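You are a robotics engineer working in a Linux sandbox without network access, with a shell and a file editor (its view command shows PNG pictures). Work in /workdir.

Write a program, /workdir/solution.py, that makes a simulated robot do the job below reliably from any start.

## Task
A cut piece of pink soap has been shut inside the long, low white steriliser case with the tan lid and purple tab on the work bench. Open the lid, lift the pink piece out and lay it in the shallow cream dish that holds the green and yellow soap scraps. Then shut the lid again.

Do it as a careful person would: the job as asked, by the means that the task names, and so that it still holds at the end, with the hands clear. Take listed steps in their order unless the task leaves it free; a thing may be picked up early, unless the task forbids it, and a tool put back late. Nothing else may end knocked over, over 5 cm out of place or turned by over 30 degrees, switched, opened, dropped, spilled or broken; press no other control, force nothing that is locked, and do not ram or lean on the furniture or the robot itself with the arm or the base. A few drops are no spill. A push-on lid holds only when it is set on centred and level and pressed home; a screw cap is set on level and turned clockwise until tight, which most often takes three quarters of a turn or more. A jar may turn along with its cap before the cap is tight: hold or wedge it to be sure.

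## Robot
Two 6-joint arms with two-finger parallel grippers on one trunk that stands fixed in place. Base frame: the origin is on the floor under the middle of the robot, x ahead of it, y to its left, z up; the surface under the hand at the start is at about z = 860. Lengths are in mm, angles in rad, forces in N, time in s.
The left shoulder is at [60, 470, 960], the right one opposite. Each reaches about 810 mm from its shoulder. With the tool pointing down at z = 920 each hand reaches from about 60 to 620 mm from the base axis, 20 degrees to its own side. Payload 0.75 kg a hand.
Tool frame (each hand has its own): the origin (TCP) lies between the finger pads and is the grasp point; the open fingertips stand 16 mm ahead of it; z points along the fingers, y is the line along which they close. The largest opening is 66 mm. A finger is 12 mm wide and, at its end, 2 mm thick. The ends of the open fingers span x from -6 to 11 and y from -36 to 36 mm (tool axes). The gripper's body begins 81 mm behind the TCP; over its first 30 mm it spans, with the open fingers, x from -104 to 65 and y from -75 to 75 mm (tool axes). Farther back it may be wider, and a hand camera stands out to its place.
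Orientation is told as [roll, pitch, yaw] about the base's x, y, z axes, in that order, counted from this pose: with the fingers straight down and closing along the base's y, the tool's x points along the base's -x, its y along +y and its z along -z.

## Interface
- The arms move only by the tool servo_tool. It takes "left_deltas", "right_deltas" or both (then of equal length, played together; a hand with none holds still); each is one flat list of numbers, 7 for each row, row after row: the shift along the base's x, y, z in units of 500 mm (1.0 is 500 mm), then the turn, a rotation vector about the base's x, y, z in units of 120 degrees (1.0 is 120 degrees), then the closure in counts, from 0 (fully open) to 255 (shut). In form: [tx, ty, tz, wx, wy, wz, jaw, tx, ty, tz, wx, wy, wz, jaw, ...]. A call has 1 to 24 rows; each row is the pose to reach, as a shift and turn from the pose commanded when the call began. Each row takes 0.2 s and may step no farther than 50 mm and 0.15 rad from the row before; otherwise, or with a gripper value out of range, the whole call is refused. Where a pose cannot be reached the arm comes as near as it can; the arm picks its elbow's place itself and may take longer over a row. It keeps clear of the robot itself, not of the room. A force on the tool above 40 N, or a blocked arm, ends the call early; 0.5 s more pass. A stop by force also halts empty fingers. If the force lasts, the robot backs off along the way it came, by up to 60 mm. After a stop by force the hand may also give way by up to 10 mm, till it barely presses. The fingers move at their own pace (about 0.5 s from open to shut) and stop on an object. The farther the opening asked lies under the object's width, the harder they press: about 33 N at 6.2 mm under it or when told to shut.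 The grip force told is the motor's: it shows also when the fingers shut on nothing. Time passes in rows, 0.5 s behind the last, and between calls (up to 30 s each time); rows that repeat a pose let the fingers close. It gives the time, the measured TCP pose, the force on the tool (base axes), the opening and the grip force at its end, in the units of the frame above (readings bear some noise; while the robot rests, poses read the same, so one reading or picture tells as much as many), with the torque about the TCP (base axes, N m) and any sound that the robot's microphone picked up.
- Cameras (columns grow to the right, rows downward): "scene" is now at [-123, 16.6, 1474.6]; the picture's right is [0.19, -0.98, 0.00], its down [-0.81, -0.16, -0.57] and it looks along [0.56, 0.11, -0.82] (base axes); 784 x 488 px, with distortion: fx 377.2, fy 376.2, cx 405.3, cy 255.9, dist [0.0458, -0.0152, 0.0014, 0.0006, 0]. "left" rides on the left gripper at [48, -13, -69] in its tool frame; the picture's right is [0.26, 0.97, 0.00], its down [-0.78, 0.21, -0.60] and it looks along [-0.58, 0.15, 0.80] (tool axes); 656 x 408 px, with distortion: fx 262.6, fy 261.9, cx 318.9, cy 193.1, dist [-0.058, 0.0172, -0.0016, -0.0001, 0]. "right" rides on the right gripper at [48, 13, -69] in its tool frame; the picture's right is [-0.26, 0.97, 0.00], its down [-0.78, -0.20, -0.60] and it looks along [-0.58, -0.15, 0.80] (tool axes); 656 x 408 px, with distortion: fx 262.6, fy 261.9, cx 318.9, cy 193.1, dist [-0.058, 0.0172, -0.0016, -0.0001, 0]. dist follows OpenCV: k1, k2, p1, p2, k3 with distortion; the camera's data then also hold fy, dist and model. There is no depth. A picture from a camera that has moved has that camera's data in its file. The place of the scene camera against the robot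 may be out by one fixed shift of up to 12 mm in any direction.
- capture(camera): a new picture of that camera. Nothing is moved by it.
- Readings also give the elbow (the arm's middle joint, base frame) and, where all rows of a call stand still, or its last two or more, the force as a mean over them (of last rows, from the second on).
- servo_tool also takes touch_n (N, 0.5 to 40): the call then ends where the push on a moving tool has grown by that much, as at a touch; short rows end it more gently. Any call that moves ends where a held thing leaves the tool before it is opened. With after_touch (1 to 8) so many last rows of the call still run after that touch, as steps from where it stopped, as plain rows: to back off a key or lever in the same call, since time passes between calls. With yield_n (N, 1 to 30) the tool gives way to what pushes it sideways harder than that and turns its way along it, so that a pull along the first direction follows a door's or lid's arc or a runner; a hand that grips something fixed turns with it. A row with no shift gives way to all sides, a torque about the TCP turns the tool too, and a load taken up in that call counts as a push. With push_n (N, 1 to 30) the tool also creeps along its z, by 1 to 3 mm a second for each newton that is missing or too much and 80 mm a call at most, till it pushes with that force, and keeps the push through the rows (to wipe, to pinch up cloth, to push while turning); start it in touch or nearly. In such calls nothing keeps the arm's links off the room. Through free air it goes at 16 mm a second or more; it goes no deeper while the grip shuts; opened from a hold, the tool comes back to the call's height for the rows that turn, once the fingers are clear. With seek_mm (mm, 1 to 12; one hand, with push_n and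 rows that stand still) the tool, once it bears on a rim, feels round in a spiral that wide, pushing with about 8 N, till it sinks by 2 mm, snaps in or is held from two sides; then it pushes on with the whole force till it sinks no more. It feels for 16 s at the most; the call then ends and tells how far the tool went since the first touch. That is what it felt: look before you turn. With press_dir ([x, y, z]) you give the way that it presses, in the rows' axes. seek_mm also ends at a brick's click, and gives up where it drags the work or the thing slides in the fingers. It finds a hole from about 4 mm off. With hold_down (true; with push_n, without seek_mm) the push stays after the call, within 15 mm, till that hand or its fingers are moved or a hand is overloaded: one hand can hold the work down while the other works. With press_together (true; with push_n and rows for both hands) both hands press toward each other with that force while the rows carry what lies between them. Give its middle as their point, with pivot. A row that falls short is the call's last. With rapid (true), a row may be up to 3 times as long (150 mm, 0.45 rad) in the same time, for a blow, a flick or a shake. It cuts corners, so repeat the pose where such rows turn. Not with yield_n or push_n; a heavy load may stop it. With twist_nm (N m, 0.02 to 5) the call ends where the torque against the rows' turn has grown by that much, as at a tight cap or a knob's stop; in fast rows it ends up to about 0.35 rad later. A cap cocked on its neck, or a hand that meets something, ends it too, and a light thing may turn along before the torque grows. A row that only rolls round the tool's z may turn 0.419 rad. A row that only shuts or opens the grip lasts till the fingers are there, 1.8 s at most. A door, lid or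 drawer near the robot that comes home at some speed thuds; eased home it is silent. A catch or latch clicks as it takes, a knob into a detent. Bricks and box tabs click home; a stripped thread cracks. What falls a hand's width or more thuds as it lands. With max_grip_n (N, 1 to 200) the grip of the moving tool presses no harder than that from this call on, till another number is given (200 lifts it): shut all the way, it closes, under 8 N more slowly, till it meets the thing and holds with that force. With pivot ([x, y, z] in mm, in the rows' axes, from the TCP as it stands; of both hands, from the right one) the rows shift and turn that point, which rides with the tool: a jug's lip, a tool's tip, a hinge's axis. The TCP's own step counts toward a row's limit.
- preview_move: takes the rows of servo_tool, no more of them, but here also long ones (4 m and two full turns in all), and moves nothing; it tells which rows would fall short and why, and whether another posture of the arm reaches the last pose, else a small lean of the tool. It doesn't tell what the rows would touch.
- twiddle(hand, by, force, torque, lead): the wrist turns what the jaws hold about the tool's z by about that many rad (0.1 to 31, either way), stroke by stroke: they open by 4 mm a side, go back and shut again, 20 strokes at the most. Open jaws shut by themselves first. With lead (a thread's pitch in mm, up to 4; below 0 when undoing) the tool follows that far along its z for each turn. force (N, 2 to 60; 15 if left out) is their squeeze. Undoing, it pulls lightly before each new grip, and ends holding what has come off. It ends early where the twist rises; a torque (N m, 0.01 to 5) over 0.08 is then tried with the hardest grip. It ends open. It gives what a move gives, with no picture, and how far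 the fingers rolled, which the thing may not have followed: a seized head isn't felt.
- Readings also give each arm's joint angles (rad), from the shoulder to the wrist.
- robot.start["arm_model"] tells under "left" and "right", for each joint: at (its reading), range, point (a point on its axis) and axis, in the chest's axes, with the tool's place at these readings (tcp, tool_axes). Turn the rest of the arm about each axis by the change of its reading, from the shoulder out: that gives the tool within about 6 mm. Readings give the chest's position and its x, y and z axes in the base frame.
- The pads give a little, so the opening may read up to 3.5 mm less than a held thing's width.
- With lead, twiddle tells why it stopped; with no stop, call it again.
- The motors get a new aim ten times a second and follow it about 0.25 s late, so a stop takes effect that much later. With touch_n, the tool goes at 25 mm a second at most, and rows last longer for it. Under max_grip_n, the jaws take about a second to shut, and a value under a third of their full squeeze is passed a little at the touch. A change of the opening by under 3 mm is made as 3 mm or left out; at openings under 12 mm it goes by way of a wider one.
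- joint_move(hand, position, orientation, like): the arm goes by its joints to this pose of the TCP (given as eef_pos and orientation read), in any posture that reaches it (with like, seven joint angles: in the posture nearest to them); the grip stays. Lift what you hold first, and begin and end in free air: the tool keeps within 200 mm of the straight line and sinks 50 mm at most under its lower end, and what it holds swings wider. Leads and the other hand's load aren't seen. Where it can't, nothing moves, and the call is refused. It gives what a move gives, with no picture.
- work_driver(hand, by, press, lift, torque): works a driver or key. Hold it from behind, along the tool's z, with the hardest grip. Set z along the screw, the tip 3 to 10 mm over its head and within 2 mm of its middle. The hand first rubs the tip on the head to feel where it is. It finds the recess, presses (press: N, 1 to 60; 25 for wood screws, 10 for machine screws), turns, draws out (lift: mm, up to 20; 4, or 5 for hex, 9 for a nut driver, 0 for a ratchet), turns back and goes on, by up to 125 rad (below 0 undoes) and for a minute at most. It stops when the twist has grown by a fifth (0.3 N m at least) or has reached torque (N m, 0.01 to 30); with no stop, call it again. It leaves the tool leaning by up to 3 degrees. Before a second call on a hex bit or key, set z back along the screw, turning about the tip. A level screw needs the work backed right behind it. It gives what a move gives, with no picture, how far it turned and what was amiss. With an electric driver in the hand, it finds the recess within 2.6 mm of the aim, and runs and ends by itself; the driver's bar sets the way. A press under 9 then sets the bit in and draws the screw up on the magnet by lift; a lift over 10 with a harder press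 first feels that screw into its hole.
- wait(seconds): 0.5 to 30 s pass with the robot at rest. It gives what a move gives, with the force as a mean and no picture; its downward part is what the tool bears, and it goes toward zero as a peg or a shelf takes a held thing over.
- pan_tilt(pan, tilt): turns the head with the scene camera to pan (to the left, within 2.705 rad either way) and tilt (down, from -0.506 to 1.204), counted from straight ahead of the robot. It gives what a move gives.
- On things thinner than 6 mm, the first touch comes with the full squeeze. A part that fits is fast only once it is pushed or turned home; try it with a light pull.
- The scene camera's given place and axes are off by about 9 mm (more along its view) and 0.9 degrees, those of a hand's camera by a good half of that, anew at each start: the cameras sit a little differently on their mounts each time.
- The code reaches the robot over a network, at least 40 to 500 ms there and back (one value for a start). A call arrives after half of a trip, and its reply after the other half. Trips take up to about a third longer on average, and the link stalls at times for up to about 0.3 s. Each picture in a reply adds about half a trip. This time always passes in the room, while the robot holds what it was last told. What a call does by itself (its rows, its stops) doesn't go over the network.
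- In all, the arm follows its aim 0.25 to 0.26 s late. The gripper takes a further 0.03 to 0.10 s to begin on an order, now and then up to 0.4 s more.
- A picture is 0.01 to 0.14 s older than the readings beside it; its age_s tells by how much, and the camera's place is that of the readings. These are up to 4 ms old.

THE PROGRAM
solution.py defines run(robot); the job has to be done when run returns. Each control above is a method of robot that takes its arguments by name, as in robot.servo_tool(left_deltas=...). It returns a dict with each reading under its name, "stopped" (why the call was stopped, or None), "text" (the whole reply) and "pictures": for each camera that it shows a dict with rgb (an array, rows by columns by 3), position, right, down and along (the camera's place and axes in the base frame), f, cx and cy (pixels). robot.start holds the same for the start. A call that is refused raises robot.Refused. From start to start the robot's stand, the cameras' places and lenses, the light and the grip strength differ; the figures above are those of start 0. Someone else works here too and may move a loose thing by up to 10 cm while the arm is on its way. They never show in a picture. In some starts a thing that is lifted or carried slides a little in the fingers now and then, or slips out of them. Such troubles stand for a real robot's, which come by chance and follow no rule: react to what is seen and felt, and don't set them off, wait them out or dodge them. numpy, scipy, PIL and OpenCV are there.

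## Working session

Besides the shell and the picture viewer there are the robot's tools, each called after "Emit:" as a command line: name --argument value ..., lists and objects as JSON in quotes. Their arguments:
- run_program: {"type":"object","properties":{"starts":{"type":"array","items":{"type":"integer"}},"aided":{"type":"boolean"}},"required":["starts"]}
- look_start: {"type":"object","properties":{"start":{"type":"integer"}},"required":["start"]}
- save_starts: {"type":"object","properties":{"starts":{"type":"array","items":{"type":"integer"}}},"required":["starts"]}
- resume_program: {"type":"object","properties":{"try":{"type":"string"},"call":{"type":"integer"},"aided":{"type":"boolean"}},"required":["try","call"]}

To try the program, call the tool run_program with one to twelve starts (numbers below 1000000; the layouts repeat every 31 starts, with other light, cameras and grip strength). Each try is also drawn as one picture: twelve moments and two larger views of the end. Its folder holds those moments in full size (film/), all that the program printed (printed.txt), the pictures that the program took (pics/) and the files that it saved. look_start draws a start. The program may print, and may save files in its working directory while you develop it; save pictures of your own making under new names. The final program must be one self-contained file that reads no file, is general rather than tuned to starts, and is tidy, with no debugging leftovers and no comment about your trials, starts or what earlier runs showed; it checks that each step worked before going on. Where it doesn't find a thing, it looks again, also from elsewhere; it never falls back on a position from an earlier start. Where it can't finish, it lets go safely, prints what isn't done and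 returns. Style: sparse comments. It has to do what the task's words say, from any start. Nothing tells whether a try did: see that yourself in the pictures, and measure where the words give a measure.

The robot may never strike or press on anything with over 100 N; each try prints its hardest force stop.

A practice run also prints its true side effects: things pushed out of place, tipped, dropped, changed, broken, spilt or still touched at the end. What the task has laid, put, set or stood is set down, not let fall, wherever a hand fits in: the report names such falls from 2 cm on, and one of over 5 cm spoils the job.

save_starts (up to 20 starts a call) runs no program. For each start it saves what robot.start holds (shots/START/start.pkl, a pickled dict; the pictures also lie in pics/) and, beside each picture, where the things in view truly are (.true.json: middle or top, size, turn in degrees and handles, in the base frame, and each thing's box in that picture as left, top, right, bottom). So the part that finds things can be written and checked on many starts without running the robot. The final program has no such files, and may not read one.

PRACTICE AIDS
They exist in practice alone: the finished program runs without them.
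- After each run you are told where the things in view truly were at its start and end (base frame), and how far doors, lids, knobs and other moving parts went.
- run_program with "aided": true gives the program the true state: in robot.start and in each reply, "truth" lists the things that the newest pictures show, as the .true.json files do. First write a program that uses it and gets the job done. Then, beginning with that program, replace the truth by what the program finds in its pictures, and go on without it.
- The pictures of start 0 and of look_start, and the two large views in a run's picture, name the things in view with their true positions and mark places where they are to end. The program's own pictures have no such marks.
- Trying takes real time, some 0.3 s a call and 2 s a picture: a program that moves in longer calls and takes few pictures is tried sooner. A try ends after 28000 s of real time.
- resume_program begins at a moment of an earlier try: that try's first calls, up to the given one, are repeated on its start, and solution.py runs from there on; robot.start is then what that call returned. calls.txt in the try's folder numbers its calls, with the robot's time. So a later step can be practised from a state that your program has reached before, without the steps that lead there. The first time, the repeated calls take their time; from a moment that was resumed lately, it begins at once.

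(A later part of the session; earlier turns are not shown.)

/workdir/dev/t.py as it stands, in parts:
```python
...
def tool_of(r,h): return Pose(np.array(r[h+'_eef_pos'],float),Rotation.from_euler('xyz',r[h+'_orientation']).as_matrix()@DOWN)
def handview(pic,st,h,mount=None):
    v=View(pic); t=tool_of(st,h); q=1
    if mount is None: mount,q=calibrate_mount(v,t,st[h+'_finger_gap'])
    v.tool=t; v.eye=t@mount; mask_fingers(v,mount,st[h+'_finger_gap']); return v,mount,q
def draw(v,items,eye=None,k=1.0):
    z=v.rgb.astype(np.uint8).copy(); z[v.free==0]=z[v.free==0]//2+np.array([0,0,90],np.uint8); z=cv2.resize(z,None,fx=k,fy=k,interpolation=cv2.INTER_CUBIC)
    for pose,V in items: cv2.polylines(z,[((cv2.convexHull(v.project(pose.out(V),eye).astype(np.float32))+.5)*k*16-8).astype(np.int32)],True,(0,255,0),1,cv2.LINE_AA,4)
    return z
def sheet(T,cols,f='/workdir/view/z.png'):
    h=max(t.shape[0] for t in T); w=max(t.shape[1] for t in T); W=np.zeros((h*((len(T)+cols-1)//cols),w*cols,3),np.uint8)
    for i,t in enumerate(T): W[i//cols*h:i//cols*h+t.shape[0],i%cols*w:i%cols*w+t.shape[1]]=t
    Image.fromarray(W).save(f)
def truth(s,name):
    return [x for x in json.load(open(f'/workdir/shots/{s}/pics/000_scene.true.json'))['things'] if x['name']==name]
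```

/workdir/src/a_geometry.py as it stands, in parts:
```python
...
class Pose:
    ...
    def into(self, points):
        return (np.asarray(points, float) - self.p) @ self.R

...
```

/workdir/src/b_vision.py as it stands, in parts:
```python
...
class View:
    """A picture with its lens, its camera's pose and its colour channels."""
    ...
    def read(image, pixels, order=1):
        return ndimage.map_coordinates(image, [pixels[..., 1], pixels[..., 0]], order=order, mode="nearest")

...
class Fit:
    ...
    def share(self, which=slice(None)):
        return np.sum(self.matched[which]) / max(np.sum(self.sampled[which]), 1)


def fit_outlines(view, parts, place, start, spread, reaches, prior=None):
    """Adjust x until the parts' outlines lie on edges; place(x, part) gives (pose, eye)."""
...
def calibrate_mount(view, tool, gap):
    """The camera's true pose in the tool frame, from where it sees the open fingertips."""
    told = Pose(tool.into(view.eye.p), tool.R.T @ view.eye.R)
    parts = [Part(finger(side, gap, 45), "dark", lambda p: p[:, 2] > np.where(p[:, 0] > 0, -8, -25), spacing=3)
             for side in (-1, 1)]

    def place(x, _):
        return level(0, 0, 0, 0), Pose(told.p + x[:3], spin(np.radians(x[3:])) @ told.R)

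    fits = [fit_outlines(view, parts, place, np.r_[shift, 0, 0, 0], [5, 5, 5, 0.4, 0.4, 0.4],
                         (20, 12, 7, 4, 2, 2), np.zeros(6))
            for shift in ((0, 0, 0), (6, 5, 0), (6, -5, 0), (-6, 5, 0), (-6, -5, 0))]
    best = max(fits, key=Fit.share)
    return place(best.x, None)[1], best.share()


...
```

```bash
cd /workdir; cat src/c_case.py src/e_arm.py; cat dev/t.py dev/base.py
```

```text
DECK = [
    Part(rounded_ring(DISPLAY, (9, 20), 0.1), "dark", spacing=2),
    Part(np.r_[rounded_ring(BUTTON, (10, 10), 10), rounded_ring(BUTTON - [0, 0, 4], (10, 10), 10)],
         "violet", spacing=2),
    Part(rounded_ring([-59, -35, 0.3], (4, 4), 4), "dark", spacing=2),
]
SHELL = Part(np.concatenate([rounded_ring([0, 0, z], CASE_HALF - inset, 25 - inset)
                             for z, inset in ((0, 2.6), (-2.6, 0), (-71.4, 0), (-74, 2.6))]),
             "blue", lambda p: (p[:, 0] < -46) & (p[:, 2] > -66), spacing=3)
TAB = Part(rounded_box([-37, 0, 19], [5, 20, 10], 4), "blue", on_lid=True, spacing=2)


@dataclass
class Case:
    pose: Pose
    lid: float = 0.0

    @property
    def lid_pose(self):
        return self.pose @ hinged(self.lid)

    def pose_of(self, part):
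        return self.lid_pose if part.on_lid else self.pose


def case_guesses(view):
    """Poses at which a black window and a purple knob lie as on the case's deck."""
    red, green, blue = cv2.GaussianBlur(view.rgb, (0, 0), 0.8).transpose(2, 0, 1)
    bright = (red + green + blue) / 3
    around = cv2.dilate(bright, np.ones((41, 41)))
    z = BENCH + CASE_HEIGHT
    windows = [b for b in view.blobs(bright < 0.3 * around, z) if 24 < b.length < 56 and 8 < b.width < 30]
    violet = (np.minimum(blue, 1.25 * red) - green) / (bright + 20) > 0.1
    knobs = [b for b in view.blobs(violet, z) if 11 < b.length < 36 and b.width > 6]
    for window, knob in product(windows, knobs):
        across = window.middle - knob.middle
        if 100 < np.linalg.norm(across) < 155:
            turn = about("z", np.degrees(np.arctan2(across[1], across[0])) - 90)
            middle = (window.middle + knob.middle - turn @ (DISPLAY + BUTTON)) / 2
            yield Pose(np.r_[middle[:2], z], turn)


def fit_case(view, case, parts, spread, reaches):
    """x holds the case's place and yaw, the lid's angle and the camera's lean about x and y."""
    def place(x, part):
        return Case(level(*x[:4]), x[4]).pose_of(part), leaned(view, [*x[5:], 0])

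    fit = fit_outlines(view, parts, place, np.r_[case.pose.p, case.pose.yaw, case.lid, 0, 0], spread, reaches)
    return Case(level(*fit.x[:4]), fit.x[4]), np.r_[fit.x[5:], 0], fit


def lid_angle(view, pose):
    """The angle at which the purple tab shows best, or None."""
    angles = np.arange(-4.0, 110.0)
    sideways = np.outer(np.arange(-6, 7, 2.0), (view.eye.R.T @ pose.R[:, 1])[:2])
    scores = []
    for angle in angles:
        lid = Case(pose, angle).lid_pose
        colours = view.colours(lid.out([(-37, y, z) for y in range(-14, 15, 4) for z in (16, 20, 24)]))
        purple = np.sum(colours[:, 2] > 1.02 * colours[:, 1]) / 24
        count = len(outline(view, TAB, lid, view.eye)[0])
        scores.append(purple * edge_score(view, [TAB], [lid], sideways).max() / max(count, 20) if purple else 0)
    return angles[np.argmax(scores)] if max(scores) > 0.08 else None


def find_case(view, expected=None):
    """The case and the camera's lean, or None. The lid's angle is None where the tab is hidden."""
    guesses = list(case_guesses(view))
    if expected:
        depth = view.eye.into(expected.out(DISPLAY))[2]
        guesses.append(expected.shifted(best_shift(view, DECK, [expected] * 3, depth, 30)))
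    lean = 3.0 if view.tool else 0.7
    fits = [fit_case(view, Case(guess), DECK + [SHELL], [20, 20, 8, 8, 1, lean, lean], (9, 6, 4, 3, 2, 2))
            for guess in guesses]
    fits = [f for f in fits
            if f[2].share() > 0.6 and f[2].share(slice(3)) > 0.65 and np.sort(f[2].matched[:3])[1] >= 8]
    if not fits:
        return None
    case, lean, _ = max(fits, key=lambda f: f[2].matched.sum())
    view.eye = leaned(view, lean)
    case.lid = lid_angle(view, case.pose)
    if case.lid is not None:
        case = fit_case(view, case, DECK + [SHELL, TAB], [5, 5, 3, 2, 4, 0.01, 0.01], (5, 3, 2, 2))[0]
    return case, lean


def track_tab(view, case):
    """The case again, fitted from close by so that its tab lies where it shows; None if it doesn't."""
    parts = [TAB] + DECK
    depth = view.eye.into(case.lid_pose.out(TAB.corners.mean(0)))[2]
    shift = best_shift(view, [TAB], [case.lid_pose], depth, 34)
    case = Case(case.pose.shifted(shift), case.lid)
    case, _, fit = fit_case(view, case, parts, [5, 5, 3, 1.5, 0.2 if case.lid < 5 else 2, 1, 1], (9, 6, 4, 3, 2, 2))
    return (case, _) if fit.matched[0] > 30 and fit.share(0) > 0.45 else None


# ---------------------------------------------------------------- arms

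class Link:
    """The robot's controls, and the newest readings."""

    def __init__(self, robot):
        self.robot = robot
        self.state = dict(robot.start)

    def call(self, name, **arguments):
        try:
            reply = getattr(self.robot, name)(**arguments)
        except self.robot.Refused as refusal:
            raise Trouble(f"{name} was refused: {refusal}")
        self.state.update(reply)
        return reply

    def picture(self, camera):
        return View(self.call("capture", camera=camera)["pictures"][camera])


class Arm:
    """One arm. Its poses are true ones: the readings turned by the lean that its camera has seen."""

    JOINTS = [0, 1, 3, 4, 5, 6]
    SLACK = np.array([3, 18, 8, 3, 4, 3]) / 1000  # how far friction keeps each joint behind its aim

    def __init__(self, link, side):
        self.link, self.side = link, side
        self.sign = 1 if side == "left" else -1
        model, chest = link.state["arm_model"][side], np.array(link.state["chest position"])
        self.home, self.limits, self.axes, self.points = (
            np.array(model[key], float)[self.JOINTS] for key in ("at", "range", "axis", "point"))
        self.axes /= np.linalg.norm(self.axes, axis=1, keepdims=True)
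        self.points += chest
        self.home_tool = Pose(model["tcp"] + chest, Rotation.from_matrix(np.array(model["tool_axes"]).T).as_matrix())
        self.shoulder = self.points[1]
        self.behind = np.zeros(6)
        self.lean = np.eye(3)
        self.jaw = 0
        self.mount, self.mount_share = None, -1.0
        self.prepare(View(link.state["pictures"][side]))

    def reading(self, name):
        return self.link.state[f"{self.side}_{name}"]

    @property
    def gap(self):
        return self.reading("finger_gap")

    @property
    def read_tool(self):
        turn = Rotation.from_euler("xyz", self.reading("orientation")).as_matrix()
        return Pose(np.array(self.reading("eef_pos"), float), turn @ DOWN)

    @property
    def tool(self):
        return Pose(self.read_tool.p, self.lean @ self.read_tool.R)

    @property
    def angles(self):
        return self.refine(self.read_tool, np.array(self.reading("joint angles"))[self.JOINTS], 2)[0]

    def forward(self, angles):
        moved, axes, points = level(0, 0, 0, 0), [], []
        for axis, point, change in zip(self.axes, self.points, angles - self.home):
            axes.append(moved.R @ axis)
            points.append(moved.out(point))
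            turn = spin(axis * change)
            moved = moved @ Pose(point - turn @ point, turn)
        tool = moved @ self.home_tool
        return tool, np.r_[np.cross(axes, tool.p - points).T, 200 * np.transpose(axes)]

    def refine(self, pose, angles, rounds):
        for _ in range(rounds):
            tool, slope = self.forward(angles)
            miss = np.r_[pose.p - tool.p, 200 * spin_between(tool.R, pose.R)]
            if np.abs(miss).max() < 0.02:
                break
            step = np.linalg.solve(slope.T @ slope + 4 * np.eye(6), slope.T @ miss)
            angles = angles + step / max(1.0, np.abs(step).max() / 0.5)
        return angles, np.abs(miss).max()

    def solve(self, pose, spare=0.0):
        """Joint angles for a pose, elbow up; None if it is not so many mm within reach."""
        pose = Pose(pose.p, self.lean.T @ pose.R)
        wrist = pose.backed(200).p - self.shoulder
        if not 200 < np.linalg.norm(wrist) < 603 - spare:
            return None
        was = self.points[4] - self.shoulder
        swing = np.arctan2(wrist[1], wrist[0]) - np.arctan2(was[1], was[0])
        angles = np.array([self.home[0] + swing * self.axes[0, 2], 0.3, 1.3, 0, 1.4, 0])
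        turn = self.forward(angles)[0].R.T @ pose.R
        angles[5] = -np.arctan2(turn[1, 0] - turn[0, 1], turn[0, 0] + turn[1, 1])
        angles, miss = self.refine(pose, angles, 25)
        angles[5] = wrap(angles[5], 2 * np.pi)
        inside = (angles > self.limits[:, 0] + 0.06) & (angles < self.limits[:, 1] - 0.06)
        return angles if miss < 0.1 and inside.all() and angles[2] > 0.3 and angles[4] > 0.3 else None

    def follow(self, course, **options):
        """Play joint angles row by row, each aim leading its joint by the slack. True if not stopped."""
        here = self.angles
        aims, behind, last = [here + self.behind], self.behind, here
        for angles in course:
            moving = np.abs(angles - last) > 0.0006
            behind = np.where(moving, np.sign(angles - last) * self.SLACK, behind)
            last = np.where(moving, angles, last)
            before, after = self.forward(aims[-1])[0], self.forward(angles + behind)[0]
            rows = 1 + int(max(np.linalg.norm(after.p - before.p) / 46,
                               np.linalg.norm(spin_between(before.R, after.R)) / 0.14))
            aims += list(np.linspace(aims[-1], angles + behind, rows + 1)[1:])
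        for first in range(0, len(aims) - 1, 24):
            origin, *poses = (self.forward(aim)[0] for aim in aims[first:first + 25])
            rows = [np.r_[(pose.p - origin.p) / 500, spin_between(origin.R, pose.R) / np.radians(120), self.jaw]
                    for pose in poses]
            reply = self.link.call("servo_tool", **{f"{self.side}_deltas": np.ravel(rows).tolist()}, **options)
            if reply["stopped"]:
                self.behind = np.zeros(6)
                return False
        self.behind = np.clip(aims[-1] - self.angles, -self.SLACK, self.SLACK)
        return True

    def course(self, poses, pace):
        course = [self.angles]
        for pose in poses:
            goal = self.solve(pose)
            if goal is None:
                raise Trouble(f"the {self.side} hand cannot reach {pose.p.round()}")
            before, after = self.forward(course[-1])[0], self.forward(goal)[0]
            length = max(np.linalg.norm(after.p - before.p), 250 * np.abs(goal - course[-1]).max())
            course += list(np.linspace(course[-1], goal, int(length / pace) + 2)[1:])
        return course[1:]

    def move(self, *poses, pace=35.0, within=None):
        """Go through the poses at so many mm a row, then correct the last to within so many mm."""
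        course = self.course(poses, pace)
        if not self.follow(course + course[-1:]):
            raise Trouble(f"the {self.side} arm was stopped: {self.link.state['stopped']}")
        for _ in range(3 if within else 0):
            if np.linalg.norm(self.tool.p - poses[-1].p) <= within:
                break
            self.follow(course[-1:] * 2)

    def set_gap(self, gap):
        self.jaw = float(np.clip(255 * (1 - gap / 66), 0, 255))
        self.hold(2)

    def grip(self, force):
        self.jaw = 255
        self.hold(5, max_grip_n=force)

    def hold(self, rows, **options):
        before = self.angles
        self.link.call("servo_tool", **{f"{self.side}_deltas": [0, 0, 0, 0, 0, 0, self.jaw] * rows}, **options)
        self.behind = np.clip(self.behind + before - self.angles, -self.SLACK, self.SLACK)

    def prepare(self, view):
        if self.gap > 60 and self.mount_share < 0.97:
            mount, share = calibrate_mount(view, self.read_tool, self.gap)
            if share > self.mount_share:
                self.mount, self.mount_share = mount, share
        view.tool = self.tool
        view.eye = view.tool @ self.mount
        mask_fingers(view, self.mount, self.gap)
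        return view

    def look(self):
        return self.prepare(self.link.picture(self.side))

    def correct_lean(self, lean):
        self.lean = spin(np.radians(lean)) @ self.lean

import glob, pickle, json, sys, time
exec(''.join(open(f).read() for f in sorted(glob.glob('/workdir/src/[a-e]_*.py'))))
from PIL import Image
np.set_printoptions(precision=1,suppress=True,linewidth=200)
def tool_of(r,h): return Pose(np.array(r[h+'_eef_pos'],float),Rotation.from_euler('xyz',r[h+'_orientation']).as_matrix()@DOWN)
def handview(pic,st,h,mount=None):
    v=View(pic); t=tool_of(st,h); q=1
    if mount is None: mount,q=calibrate_mount(v,t,st[h+'_finger_gap'])
    v.tool=t; v.eye=t@mount; mask_fingers(v,mount,st[h+'_finger_gap']); return v,mount,q
def draw(v,items,eye=None,k=1.0):
    z=v.rgb.astype(np.uint8).copy(); z[v.free==0]=z[v.free==0]//2+np.array([0,0,90],np.uint8); z=cv2.resize(z,None,fx=k,fy=k,interpolation=cv2.INTER_CUBIC)
    for pose,V in items: cv2.polylines(z,[((cv2.convexHull(v.project(pose.out(V),eye).astype(np.float32))+.5)*k*16-8).astype(np.int32)],True,(0,255,0),1,cv2.LINE_AA,4)
    return z
def sheet(T,cols,f='/workdir/view/z.png'):
    h=max(t.shape[0] for t in T); w=max(t.shape[1] for t in T); W=np.zeros((h*((len(T)+cols-1)//cols),w*cols,3),np.uint8)
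    for i,t in enumerate(T): W[i//cols*h:i//cols*h+t.shape[0],i%cols*w:i%cols*w+t.shape[1]]=t
    Image.fromarray(W).save(f)
def truth(s,name):
    return [x for x in json.load(open(f'/workdir/shots/{s}/pics/000_scene.true.json'))['things'] if x['name']==name]
import numpy as np, cv2, pickle, time
from scipy.spatial.transform import Rotation as Rot
DOWN = np.diag([-1.0, 1.0, -1.0])
def rv(v): return Rot.from_rotvec(np.asarray(v, float)).as_matrix()
def Rx(d): return rv([np.radians(d), 0, 0])
def Ry(d): return rv([0, np.radians(d), 0])
def Rz(d): return rv([0, 0, np.radians(d)])
def logR(R): return Rot.from_matrix(R).as_rotvec()
def pose_of(r, h):
    return np.array(r[h + '_eef_pos'], float), Rot.from_euler('xyz', r[h + '_orientation']).as_matrix() @ DOWN
class Dev:
    def __init__(s, robot):
        s.robot = robot; s.r = robot.start; s.jaw = {'left': 0, 'right': 0}; s.n = 0; s.log = []
    def pose(s, h): return pose_of(s.r, h)
    def show(s, h, tag=''):
        r = s.r
        print(tag, 't', r['time'], h, r[h+'_eef_pos'], np.degrees(r[h+'_orientation']).round(1), 'F', r[h+'_contact_force'], 'gap', r[h+'_finger_gap'], r[h+'_finger_force'], 'q', r[h+'_joint angles'], 'stop', r['stopped'])
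    def path(s, h, poses, jaw=None, step=30, astep=0.1, hold=1, **kw):
        if jaw is not None: s.jaw[h] = jaw
        p0, R0 = s.pose(h); rows = []; pp, Rp = p0, R0
        for p, R in poses:
            p = np.array(p, float); w = logR(R @ Rp.T)
            n = max(1, int(np.ceil(max(np.linalg.norm(p - pp) / step, np.linalg.norm(w) / astep))))
            for i in range(1, n + 1):
                rows.append((pp + (p - pp) * i / n, rv(w * i / n) @ Rp))
            pp, Rp = p, R
        rows += [rows[-1]] * hold
        while rows:
            part, rows = rows[:24], rows[24:]
            flat = []
            for p, R in part:
                flat += list((p - p0) / 500) + list(logR(R @ R0.T) / np.radians(120)) + [s.jaw[h]]
            s.r = s.robot.servo_tool(**{h + '_deltas': [float(x) for x in flat]}, **kw)
            p0, R0 = part[-1]
            if s.r['stopped']: break
        return s.r
    def go(s, h, p, R, **kw): return s.path(h, [(p, R)], **kw)
    def snap(s, cam, name):
        r = s.robot.capture(camera=cam)
        d = {k: v for k, v in r.items() if k != 'pictures'}
        d['pic'] = dict(r['pictures'][cam]); d['pic']['rgb'] = np.array(d['pic']['rgb']); d['state'] = {k: v for k, v in s.r.items() if k != 'pictures'}
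        pickle.dump(d, open(f'{name}.pkl', 'wb'))
        return r
    def truth(s, name):
        return [t for t in s.r.get('truth', []) if t['name'] == name]
def extra(r): return [k for k in r['text'].split('\n') if not k.startswith(('left_', 'right_', 'chest', 'head', 'time')) and 'joints allow' not in k]
```

View /workdir/start0/pics/000_scene.png

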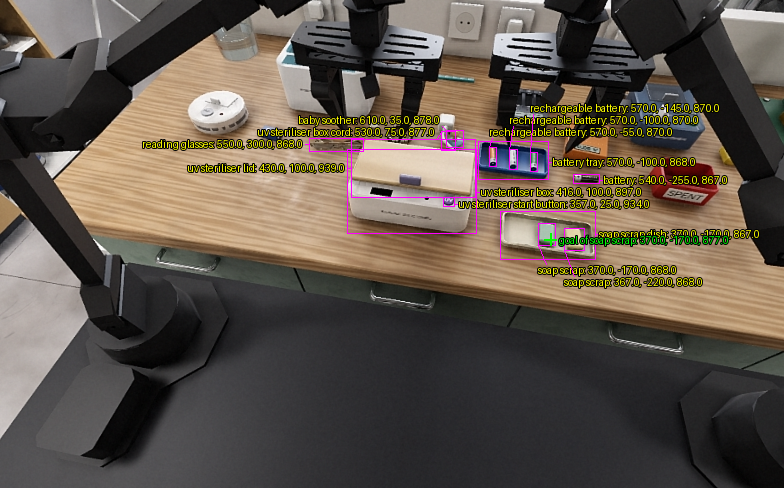

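```bash
cd /workdir; ls runs; ls runs/007_start1 runs/007_start1/pics runs/005_start0 runs/004_start0; cat dev/e4.py; cat dev/t2.py; cat dev/mont.py; nproc
```

```text
003_start0
004_start0
005_start0
006_start0
007_start1
007_start2
007_start3
007_start5
runs/004_start0:
a0.pkl
a1.pkl
a35.pkl
a75.pkl
b.pkl
c.pkl
calls.txt
film
film.png
pics
printed.txt
solution.py

runs/005_start0:
calls.txt
film
film.png
pics
printed.txt
s0.pkl
s1.pkl
s2.pkl
solution.py

runs/007_start1:
calls.txt
film
film.png
l0.pkl
l1.pkl
l2.pkl
l3.pkl
l4.pkl
l5.pkl
log.pkl
pics
printed.txt
r0.pkl
r1.pkl
solution.py

runs/007_start1/pics:
000_left.json
000_left.png
000_right.json
000_right.png
000_scene.json
000_scene.png
002_right.json
002_right.png
004_right.json
004_right.png
008_left.json
008_left.png
010_left.json
010_left.png
014_left.json
014_left.png
016_left.json
016_left.png
036_left.json
036_left.png
038_left.json
038_left.png
def run(robot):
    log = []
    class Spy:
        start = robot.start
        def servo_tool(s, **kw):
            r = robot.servo_tool(**kw); log.append((kw, {k: v for k, v in r.items() if k not in ('pictures', 'truth', 'text')})); return r
        def capture(s, **kw): return robot.capture(**kw)
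    d = Dev(Spy())
    tab = np.array(d.truth('uv steriliser lid')[0]['handles'][0])
    dish = np.array(d.truth('soap scrap dish')[0]['centre'])
    rng = np.random.default_rng(int(tab[0] + tab[1]))
    F = Rz(-180) @ DOWN
    d.go('right', dish + [-30, -20, 130], DOWN); d.snap('right', 'r0')
    d.go('right', dish + [-30, -20, 130], DOWN, jaw=255, hold=4); d.snap('right', 'r1')
    d.go('right', [300, -400, 1100], DOWN, jaw=0)
    d.go('left', tab + [-30, 0, 130], DOWN); d.snap('left', 'l0')
    d.go('left', tab + [-30, 0, 130], DOWN, jaw=255, hold=4); d.snap('left', 'l1')
    d.path('left', [(tab + [-30, 0, 120], Rz(-90) @ DOWN), (tab + [-60, 0, 100], Ry(-35) @ Rz(-179) @ DOWN)], jaw=0, astep=0.14); d.show('left'); d.snap('left', 'l2')
    d.go('left', tab + [-28, 0, 40], Ry(-35) @ F); d.show('left'); d.snap('left', 'l3')
    c = tab + [-20, 0, 70]
    for i in range(14):
        s = [25, 8, 3][i % 3]
        d.go('left', c + rng.normal(size=3) * s * .6, rv(rng.normal(size=3) * s * .003) @ Ry(-30) @ F, hold=1 + i % 2)
        c = c * 0.0 + tab + [-20, 0, 70]
    d.go('left', tab + [30, 0, 70], Ry(-30) @ F); d.show('left'); d.snap('left', 'l4')
    d.go('left', tab + [120, 0, 110], Ry(-32) @ F); d.show('left'); d.snap('left', 'l5')
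    pickle.dump((log, {k: v for k, v in robot.start.items() if k != 'pictures'}), open('log.pkl', 'wb'))
exec(open('dev/t.py').read())
class FakeRobot:
    Refused=KeyError
    def __init__(s,n): s.start=pickle.load(open(f'/workdir/shots/{n}/start.pkl','rb'))
if __name__=='__main__':
  for n in (0,6):
    link=Link(FakeRobot(n))
    for side in HANDS:
        arm=Arm(link,side); rng=np.random.default_rng(0); bad=0; tot=0; t0=time.time()
        for i in range(300):
            q=np.array([rng.uniform(-.3,1.5),rng.uniform(-.3,.9),rng.uniform(.4,2.2),rng.uniform(-1,1),rng.uniform(.5,2),rng.uniform(-2.95,2.95)])
            P=arm.forward(q)[0]
            if P.R[2,2]>-.6: continue
            s=arm.solve(P); tot+=1; bad+= s is None or np.abs(s-q).max()>.01
        print(side,bad,tot,time.time()-t0,arm.mount.p,arm.mount_share)
  for n in range(34):
    st=FakeRobot(n).start; tr=np.array(truth(n,'uv steriliser box')[0]['centre'])+[0,0,37]; t0=time.time()
    f=find_case(View(st['pictures']['scene']))
    print(n,None if f is None else (f[0].pose.p-tr,round(f[0].pose.yaw,1),f[0].lid and round(f[0].lid,1),f[1]),'%.1f'%(time.time()-t0),[round(calibrate_mount(View(st['pictures'][h]),tool_of(st,h),65.9)[1],2) for h in HANDS])
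import sys
from PIL import Image, ImageDraw
out=sys.argv[1]; cols=int(sys.argv[2]); sc=float(sys.argv[3]); fs=sys.argv[4:]
ims=[Image.open(f).convert('RGB') for f in fs]
w=int(max(i.width for i in ims)*sc); h=int(max(i.height for i in ims)*sc)
W=Image.new('RGB',(w*cols,h*((len(ims)+cols-1)//cols)))
for k,(im,f) in enumerate(zip(ims,fs)):
    im=im.resize((int(im.width*sc),int(im.height*sc)),Image.LANCZOS); ImageDraw.Draw(im).text((4,4),f[-34:],fill=(255,0,0))
    W.paste(im,((k%cols)*w,(k//cols)*h))
W.save(out)
2
```

```bash
cd /workdir; cat > dev/t3.py <<'E'
exec(open('dev/t.py').read())
T=[]
for f in ['007_start1/r0','007_start2/r0','007_start3/r0','007_start5/r0','004_start0/b','004_start0/c']:
    d=pickle.load(open(f'runs/{f}.pkl','rb')); h='right' if '/r' in f else 'left'
    if 'state' in d:
        v,m,q=handview(d['pic'],d['state'],h); T.append(draw(v,[]))
    else: T.append(np.array(d['pic']['rgb']))
sheet(T,2)
E
python3 dev/t3.py
```

```text
(no output)
```

View /workdir/view/z.png

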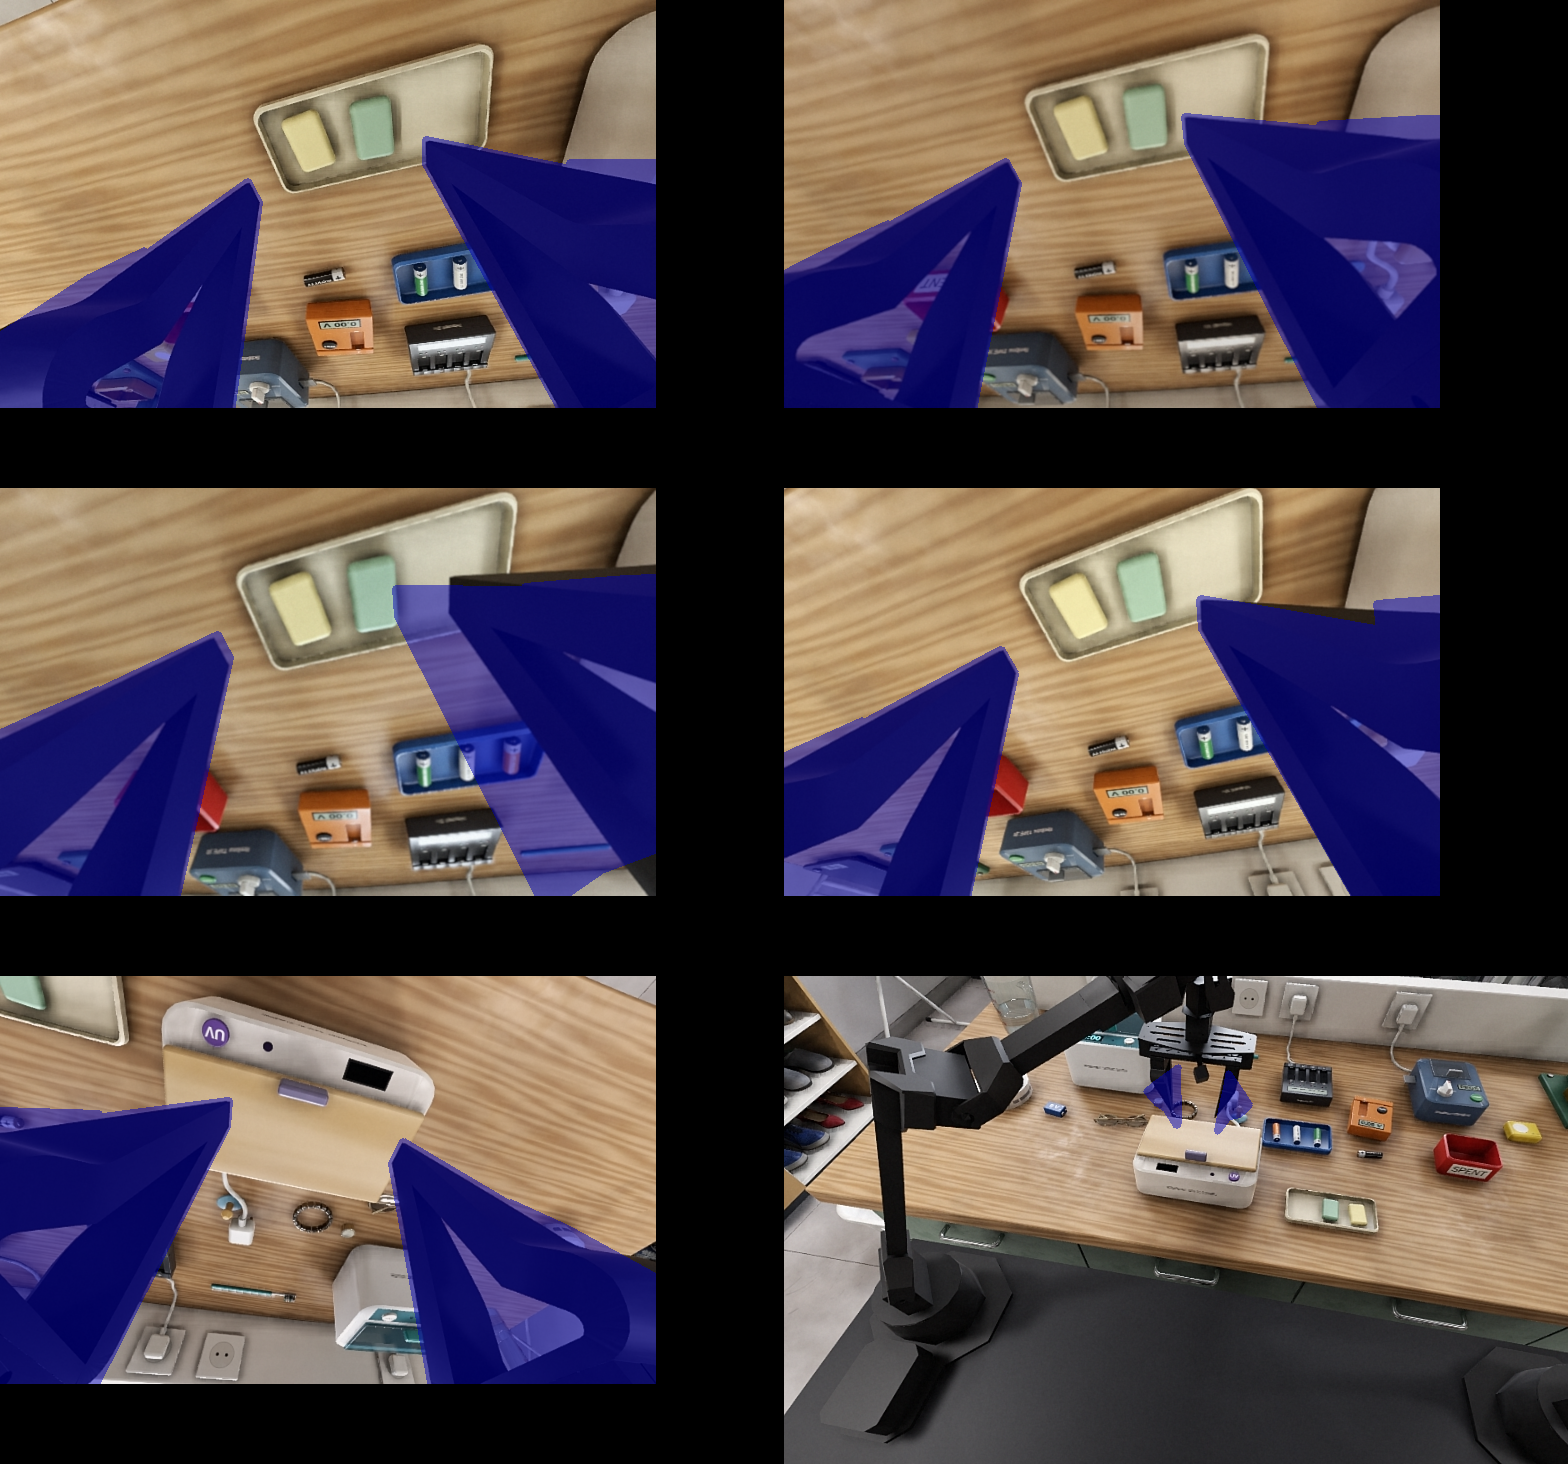

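```bash
cd /workdir; python3 - <<'E'
s=open('src/b_vision.py').read()
old=s[s.index("    fits = [fit_outlines(view, parts, place, np.r_[shift"):s.index("    return place(best.x, None)[1]")]
new='''    best = None
    for shift in sorted(product((0, -7, 7), repeat=3), key=np.linalg.norm):
        fit = fit_outlines(view, parts, place, np.r_[shift, 0, 0, 0], [5, 5, 5, 0.4, 0.4, 0.4],
                           (20, 12, 7, 4, 2, 2), np.zeros(6))
        best = max(best or fit, fit, key=Fit.share)
        if best.share() > 0.97:
            break
'''
open('src/b_vision.py','w').write(s.replace(old,new))
E
cat > dev/t3.py <<'E'
exec(open('dev/t.py').read())
for n in range(34):
    st=pickle.load(open(f'/workdir/shots/{n}/start.pkl','rb')); o=[]
    for h in HANDS:
        t0=time.time(); v=View(st['pictures'][h]); t=tool_of(st,h); m,q=calibrate_mount(v,t,65.9); o.append((m.p-t.into(v.eye.p),round(q,2),round(time.time()-t0,1)))
    print(n,*o[0],*o[1])
T=[]
for f in ['004_start0/a35','004_start0/a75','005_start0/s1','005_start0/s2']:
    d=pickle.load(open(f'runs/{f}.pkl','rb')); T.append(np.array(d['pic']['rgb']))
sheet(T,2)
E
python3 dev/t3.py
```

```text
0 [ 2.2  2.  -1.7] 0.99 0.1 [-3.4  2.9  8.5] 0.99 0.1
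1 [-7.9  1.5  5.3] 0.99 0.1 [ 7.9 -5.6  3.1] 0.99 0.5
2 [ 5.7 -0.4 -4.1] 0.99 0.1 [-2.3  1.2  0.5] 1.0 0.1
3 [ 2.1 -4.9 -2.9] 0.99 0.1 [-13.8  -6.6  18.4] 0.99 1.4
4 [-9.2  0.5  7.3] 0.99 0.1 [-5.3 -2.7 11.9] 1.0 0.1
5 [ 4.3 -5.7 -4.1] 0.99 0.1 [-6.  -0.9  8.6] 0.98 0.1
6 [-0.1  3.9 -1.8] 1.0 0.1 [-1.8  3.2  0.6] 1.0 0.1
7 [-4.4  0.1  6.4] 1.0 0.1 [-1.5 -2.2  8.4] 1.0 0.0
8 [3.2 4.4 2.9] 1.0 0.1 [-8.1 -0.6 -0.4] 1.0 0.1
9 [ 2.8 -0.9 -2. ] 1.0 0.1 [-3.2 -3.9 -2.6] 1.0 0.1
10 [-4.2  5.   3.7] 1.0 0.1 [ 1.1 -1.4  0.4] 1.0 0.1
11 [-5.8  0.8  7.9] 1.0 0.1 [ 4.7  1.1 -5.6] 1.0 0.1
12 [-1.7 -1.7 -7.3] 1.0 0.1 [-0.3  2.   5.2] 1.0 0.1
13 [ 4.  -5.   0.4] 1.0 0.1 [-5.4  2.6 -0.4] 1.0 0.1
14 [3.9 2.8 2.1] 1.0 0.1 [-6.2 -7.7  6.1] 1.0 0.2
15 [-0.9  1.8 -3.2] 1.0 0.1 [ 3.4  6.8 -4.1] 1.0 0.1
16 [-2.5  4.6  4.2] 0.98 0.1 [-1.7  3.6 -0.6] 1.0 0.1
17 [ 1.4 -1.6 -1.2] 1.0 0.1 [ 3.8 -2.3  2.2] 1.0 0.1
18 [-7.8  1.  -2.8] 1.0 0.1 [-3.1  3.7 -1.3] 1.0 0.1
19 [ 3.6 -5.1 -7.5] 1.0 0.1 [-1.  -2.3  1.8] 1.0 0.1
20 [-4.8  1.6  7.1] 0.99 0.1 [9.2 6.5 0.3] 1.0 0.5
21 [-2.3  1.4  4.4] 1.0 0.1 [-1.1  0.   6.4] 1.0 0.1
22 [1.  0.1 1.6] 1.0 0.1 [-0.3 -2.4  5.1] 1.0 0.1
23 [-4.1 -3.4  1.2] 0.97 1.6 [-5.9 -1.4  3.4] 1.0 0.1
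24 [-1.3  1.2  1.4] 0.99 0.1 [-6.2 -7.1  6.2] 0.99 0.3
25 [ 2.  -1.3 -4.9] 0.98 0.1 [0.6 0.5 6. ] 1.0 0.1
26 [-7.4 -2.6  4.8] 1.0 0.1 [ 0.4 -3.  -3.2] 1.0 0.1
27 [ 3.6 -0.3  4.7] 0.98 0.1 [2.8 5.6 4.8] 1.0 0.1
28 [ 3.3  3.9 -3.1] 1.0 0.1 [-2.3 -2.2  4.8] 1.0 0.1
29 [-1.2  2.4  0.7] 1.0 0.1 [-2.5 -1.6  2.5] 1.0 0.1
30 [-0.1  0.7 -4.6] 1.0 0.1 [  5.4   6.4 -12.6] 1.0 0.1
31 [ 2.6  0.2 -1.4] 1.0 0.1 [ 2.  3. -4.] 1.0 0.1
32 [-1.3 -2.2  0.9] 1.0 0.1 [-8.7 -9.5  7.3] 1.0 0.8
33 [ 3.7 -0.1  1.5] 0.98 0.1 [ 7.3 -1.6 -0.5] 1.0 0.1
```

View /workdir/view/z.png

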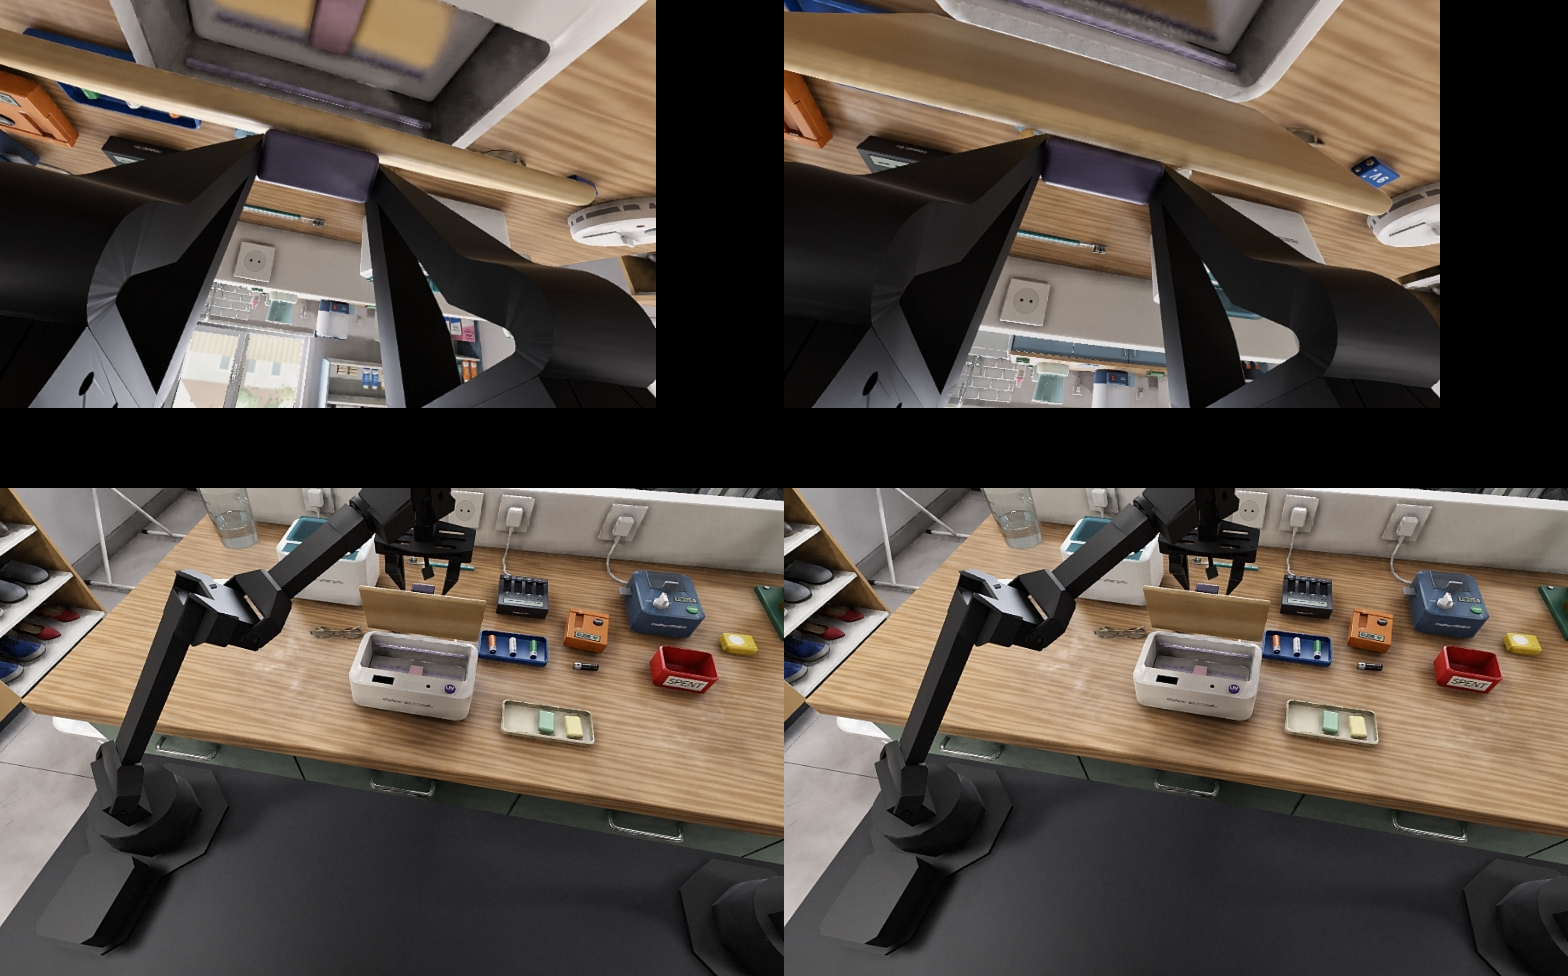

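```bash
cd /workdir; cat > dev/t3.py <<'E'
exec(open('dev/t.py').read())
np.set_printoptions(precision=2)
print(json.dumps(truth(0,'soap scrap dish')),json.dumps(truth(0,'soap scrap')))
rows=[]
for n in range(34):
    st=pickle.load(open(f'/workdir/shots/{n}/start.pkl','rb')); v=View(st['pictures']['scene']); o=[]
    sc=truth(n,'soap scrap'); d=truth(n,'soap scrap dish')[0]
    def col(u,w): return np.median(v.rgb[int(w)-2:int(w)+3,int(u)-2:int(u)+3].reshape(-1,3),0)
    key=[k for k in d if 'box' in k][0]
    cs=[((s[key][0]+s[key][2])/2,(s[key][1]+s[key][3])/2) for s in sorted(sc,key=lambda s:-s['centre'][1]) if s['centre'][1]<-100]
    if len(cs)<2: print(n,'few'); continue
    g,y=np.array(cs); 
    for p in (g,y,2*g-y,g+[0,45]):
        c=col(*p); o+= [c[1]/c[0],c[2]/c[1],c.mean()]
    rows.append(o)
rows=np.array(rows); print(rows.min(0)); print(np.median(rows,0)); print(rows.max(0))
d=pickle.load(open('runs/007_start1/r0.pkl','rb')); z=np.array(d['pic']['rgb'])[30:205,240:510]
d=pickle.load(open('runs/007_start3/r0.pkl','rb')); z2=np.array(d['pic']['rgb'])[0:190,225:530]
sheet([cv2.resize(a,None,fx=3,fy=3,interpolation=cv2.INTER_CUBIC) for a in (z,z2)],2)
E
python3 dev/t3.py
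```

```text
[{"name": "soap scrap dish", "centre": [370.0, -170.0, 867.0], "size": [170.0, 80.0, 14.0], "yaw": 90.0, "tilt": 0, "foot_top_z": [860.0, 874.0], "box": [500, 211, 595, 259]}] [{"name": "soap scrap", "centre": [370.0, -170.0, 868.0], "size": [30.0, 48.0, 11.0], "yaw": -93.0, "tilt": 0, "foot_top_z": [863.0, 874.0], "box": [538, 223, 555, 245]}, {"name": "soap scrap", "centre": [367.0, -220.0, 868.0], "size": [30.0, 48.0, 11.0], "yaw": -85.0, "tilt": 0, "foot_top_z": [863.0, 874.0], "box": [564, 228, 584, 250]}]
[  1.07   0.82 138.33   0.9    0.71 170.33   0.89   0.83 164.33   0.75   0.65 122.67]
[  1.12   0.87 187.67   0.96   0.77 212.83   0.96   0.89 210.33   0.82   0.71 156.67]
[  1.21   0.95 232.67   1.     0.87 244.     1.01   0.96 251.67   0.87   0.8  198.33]
```

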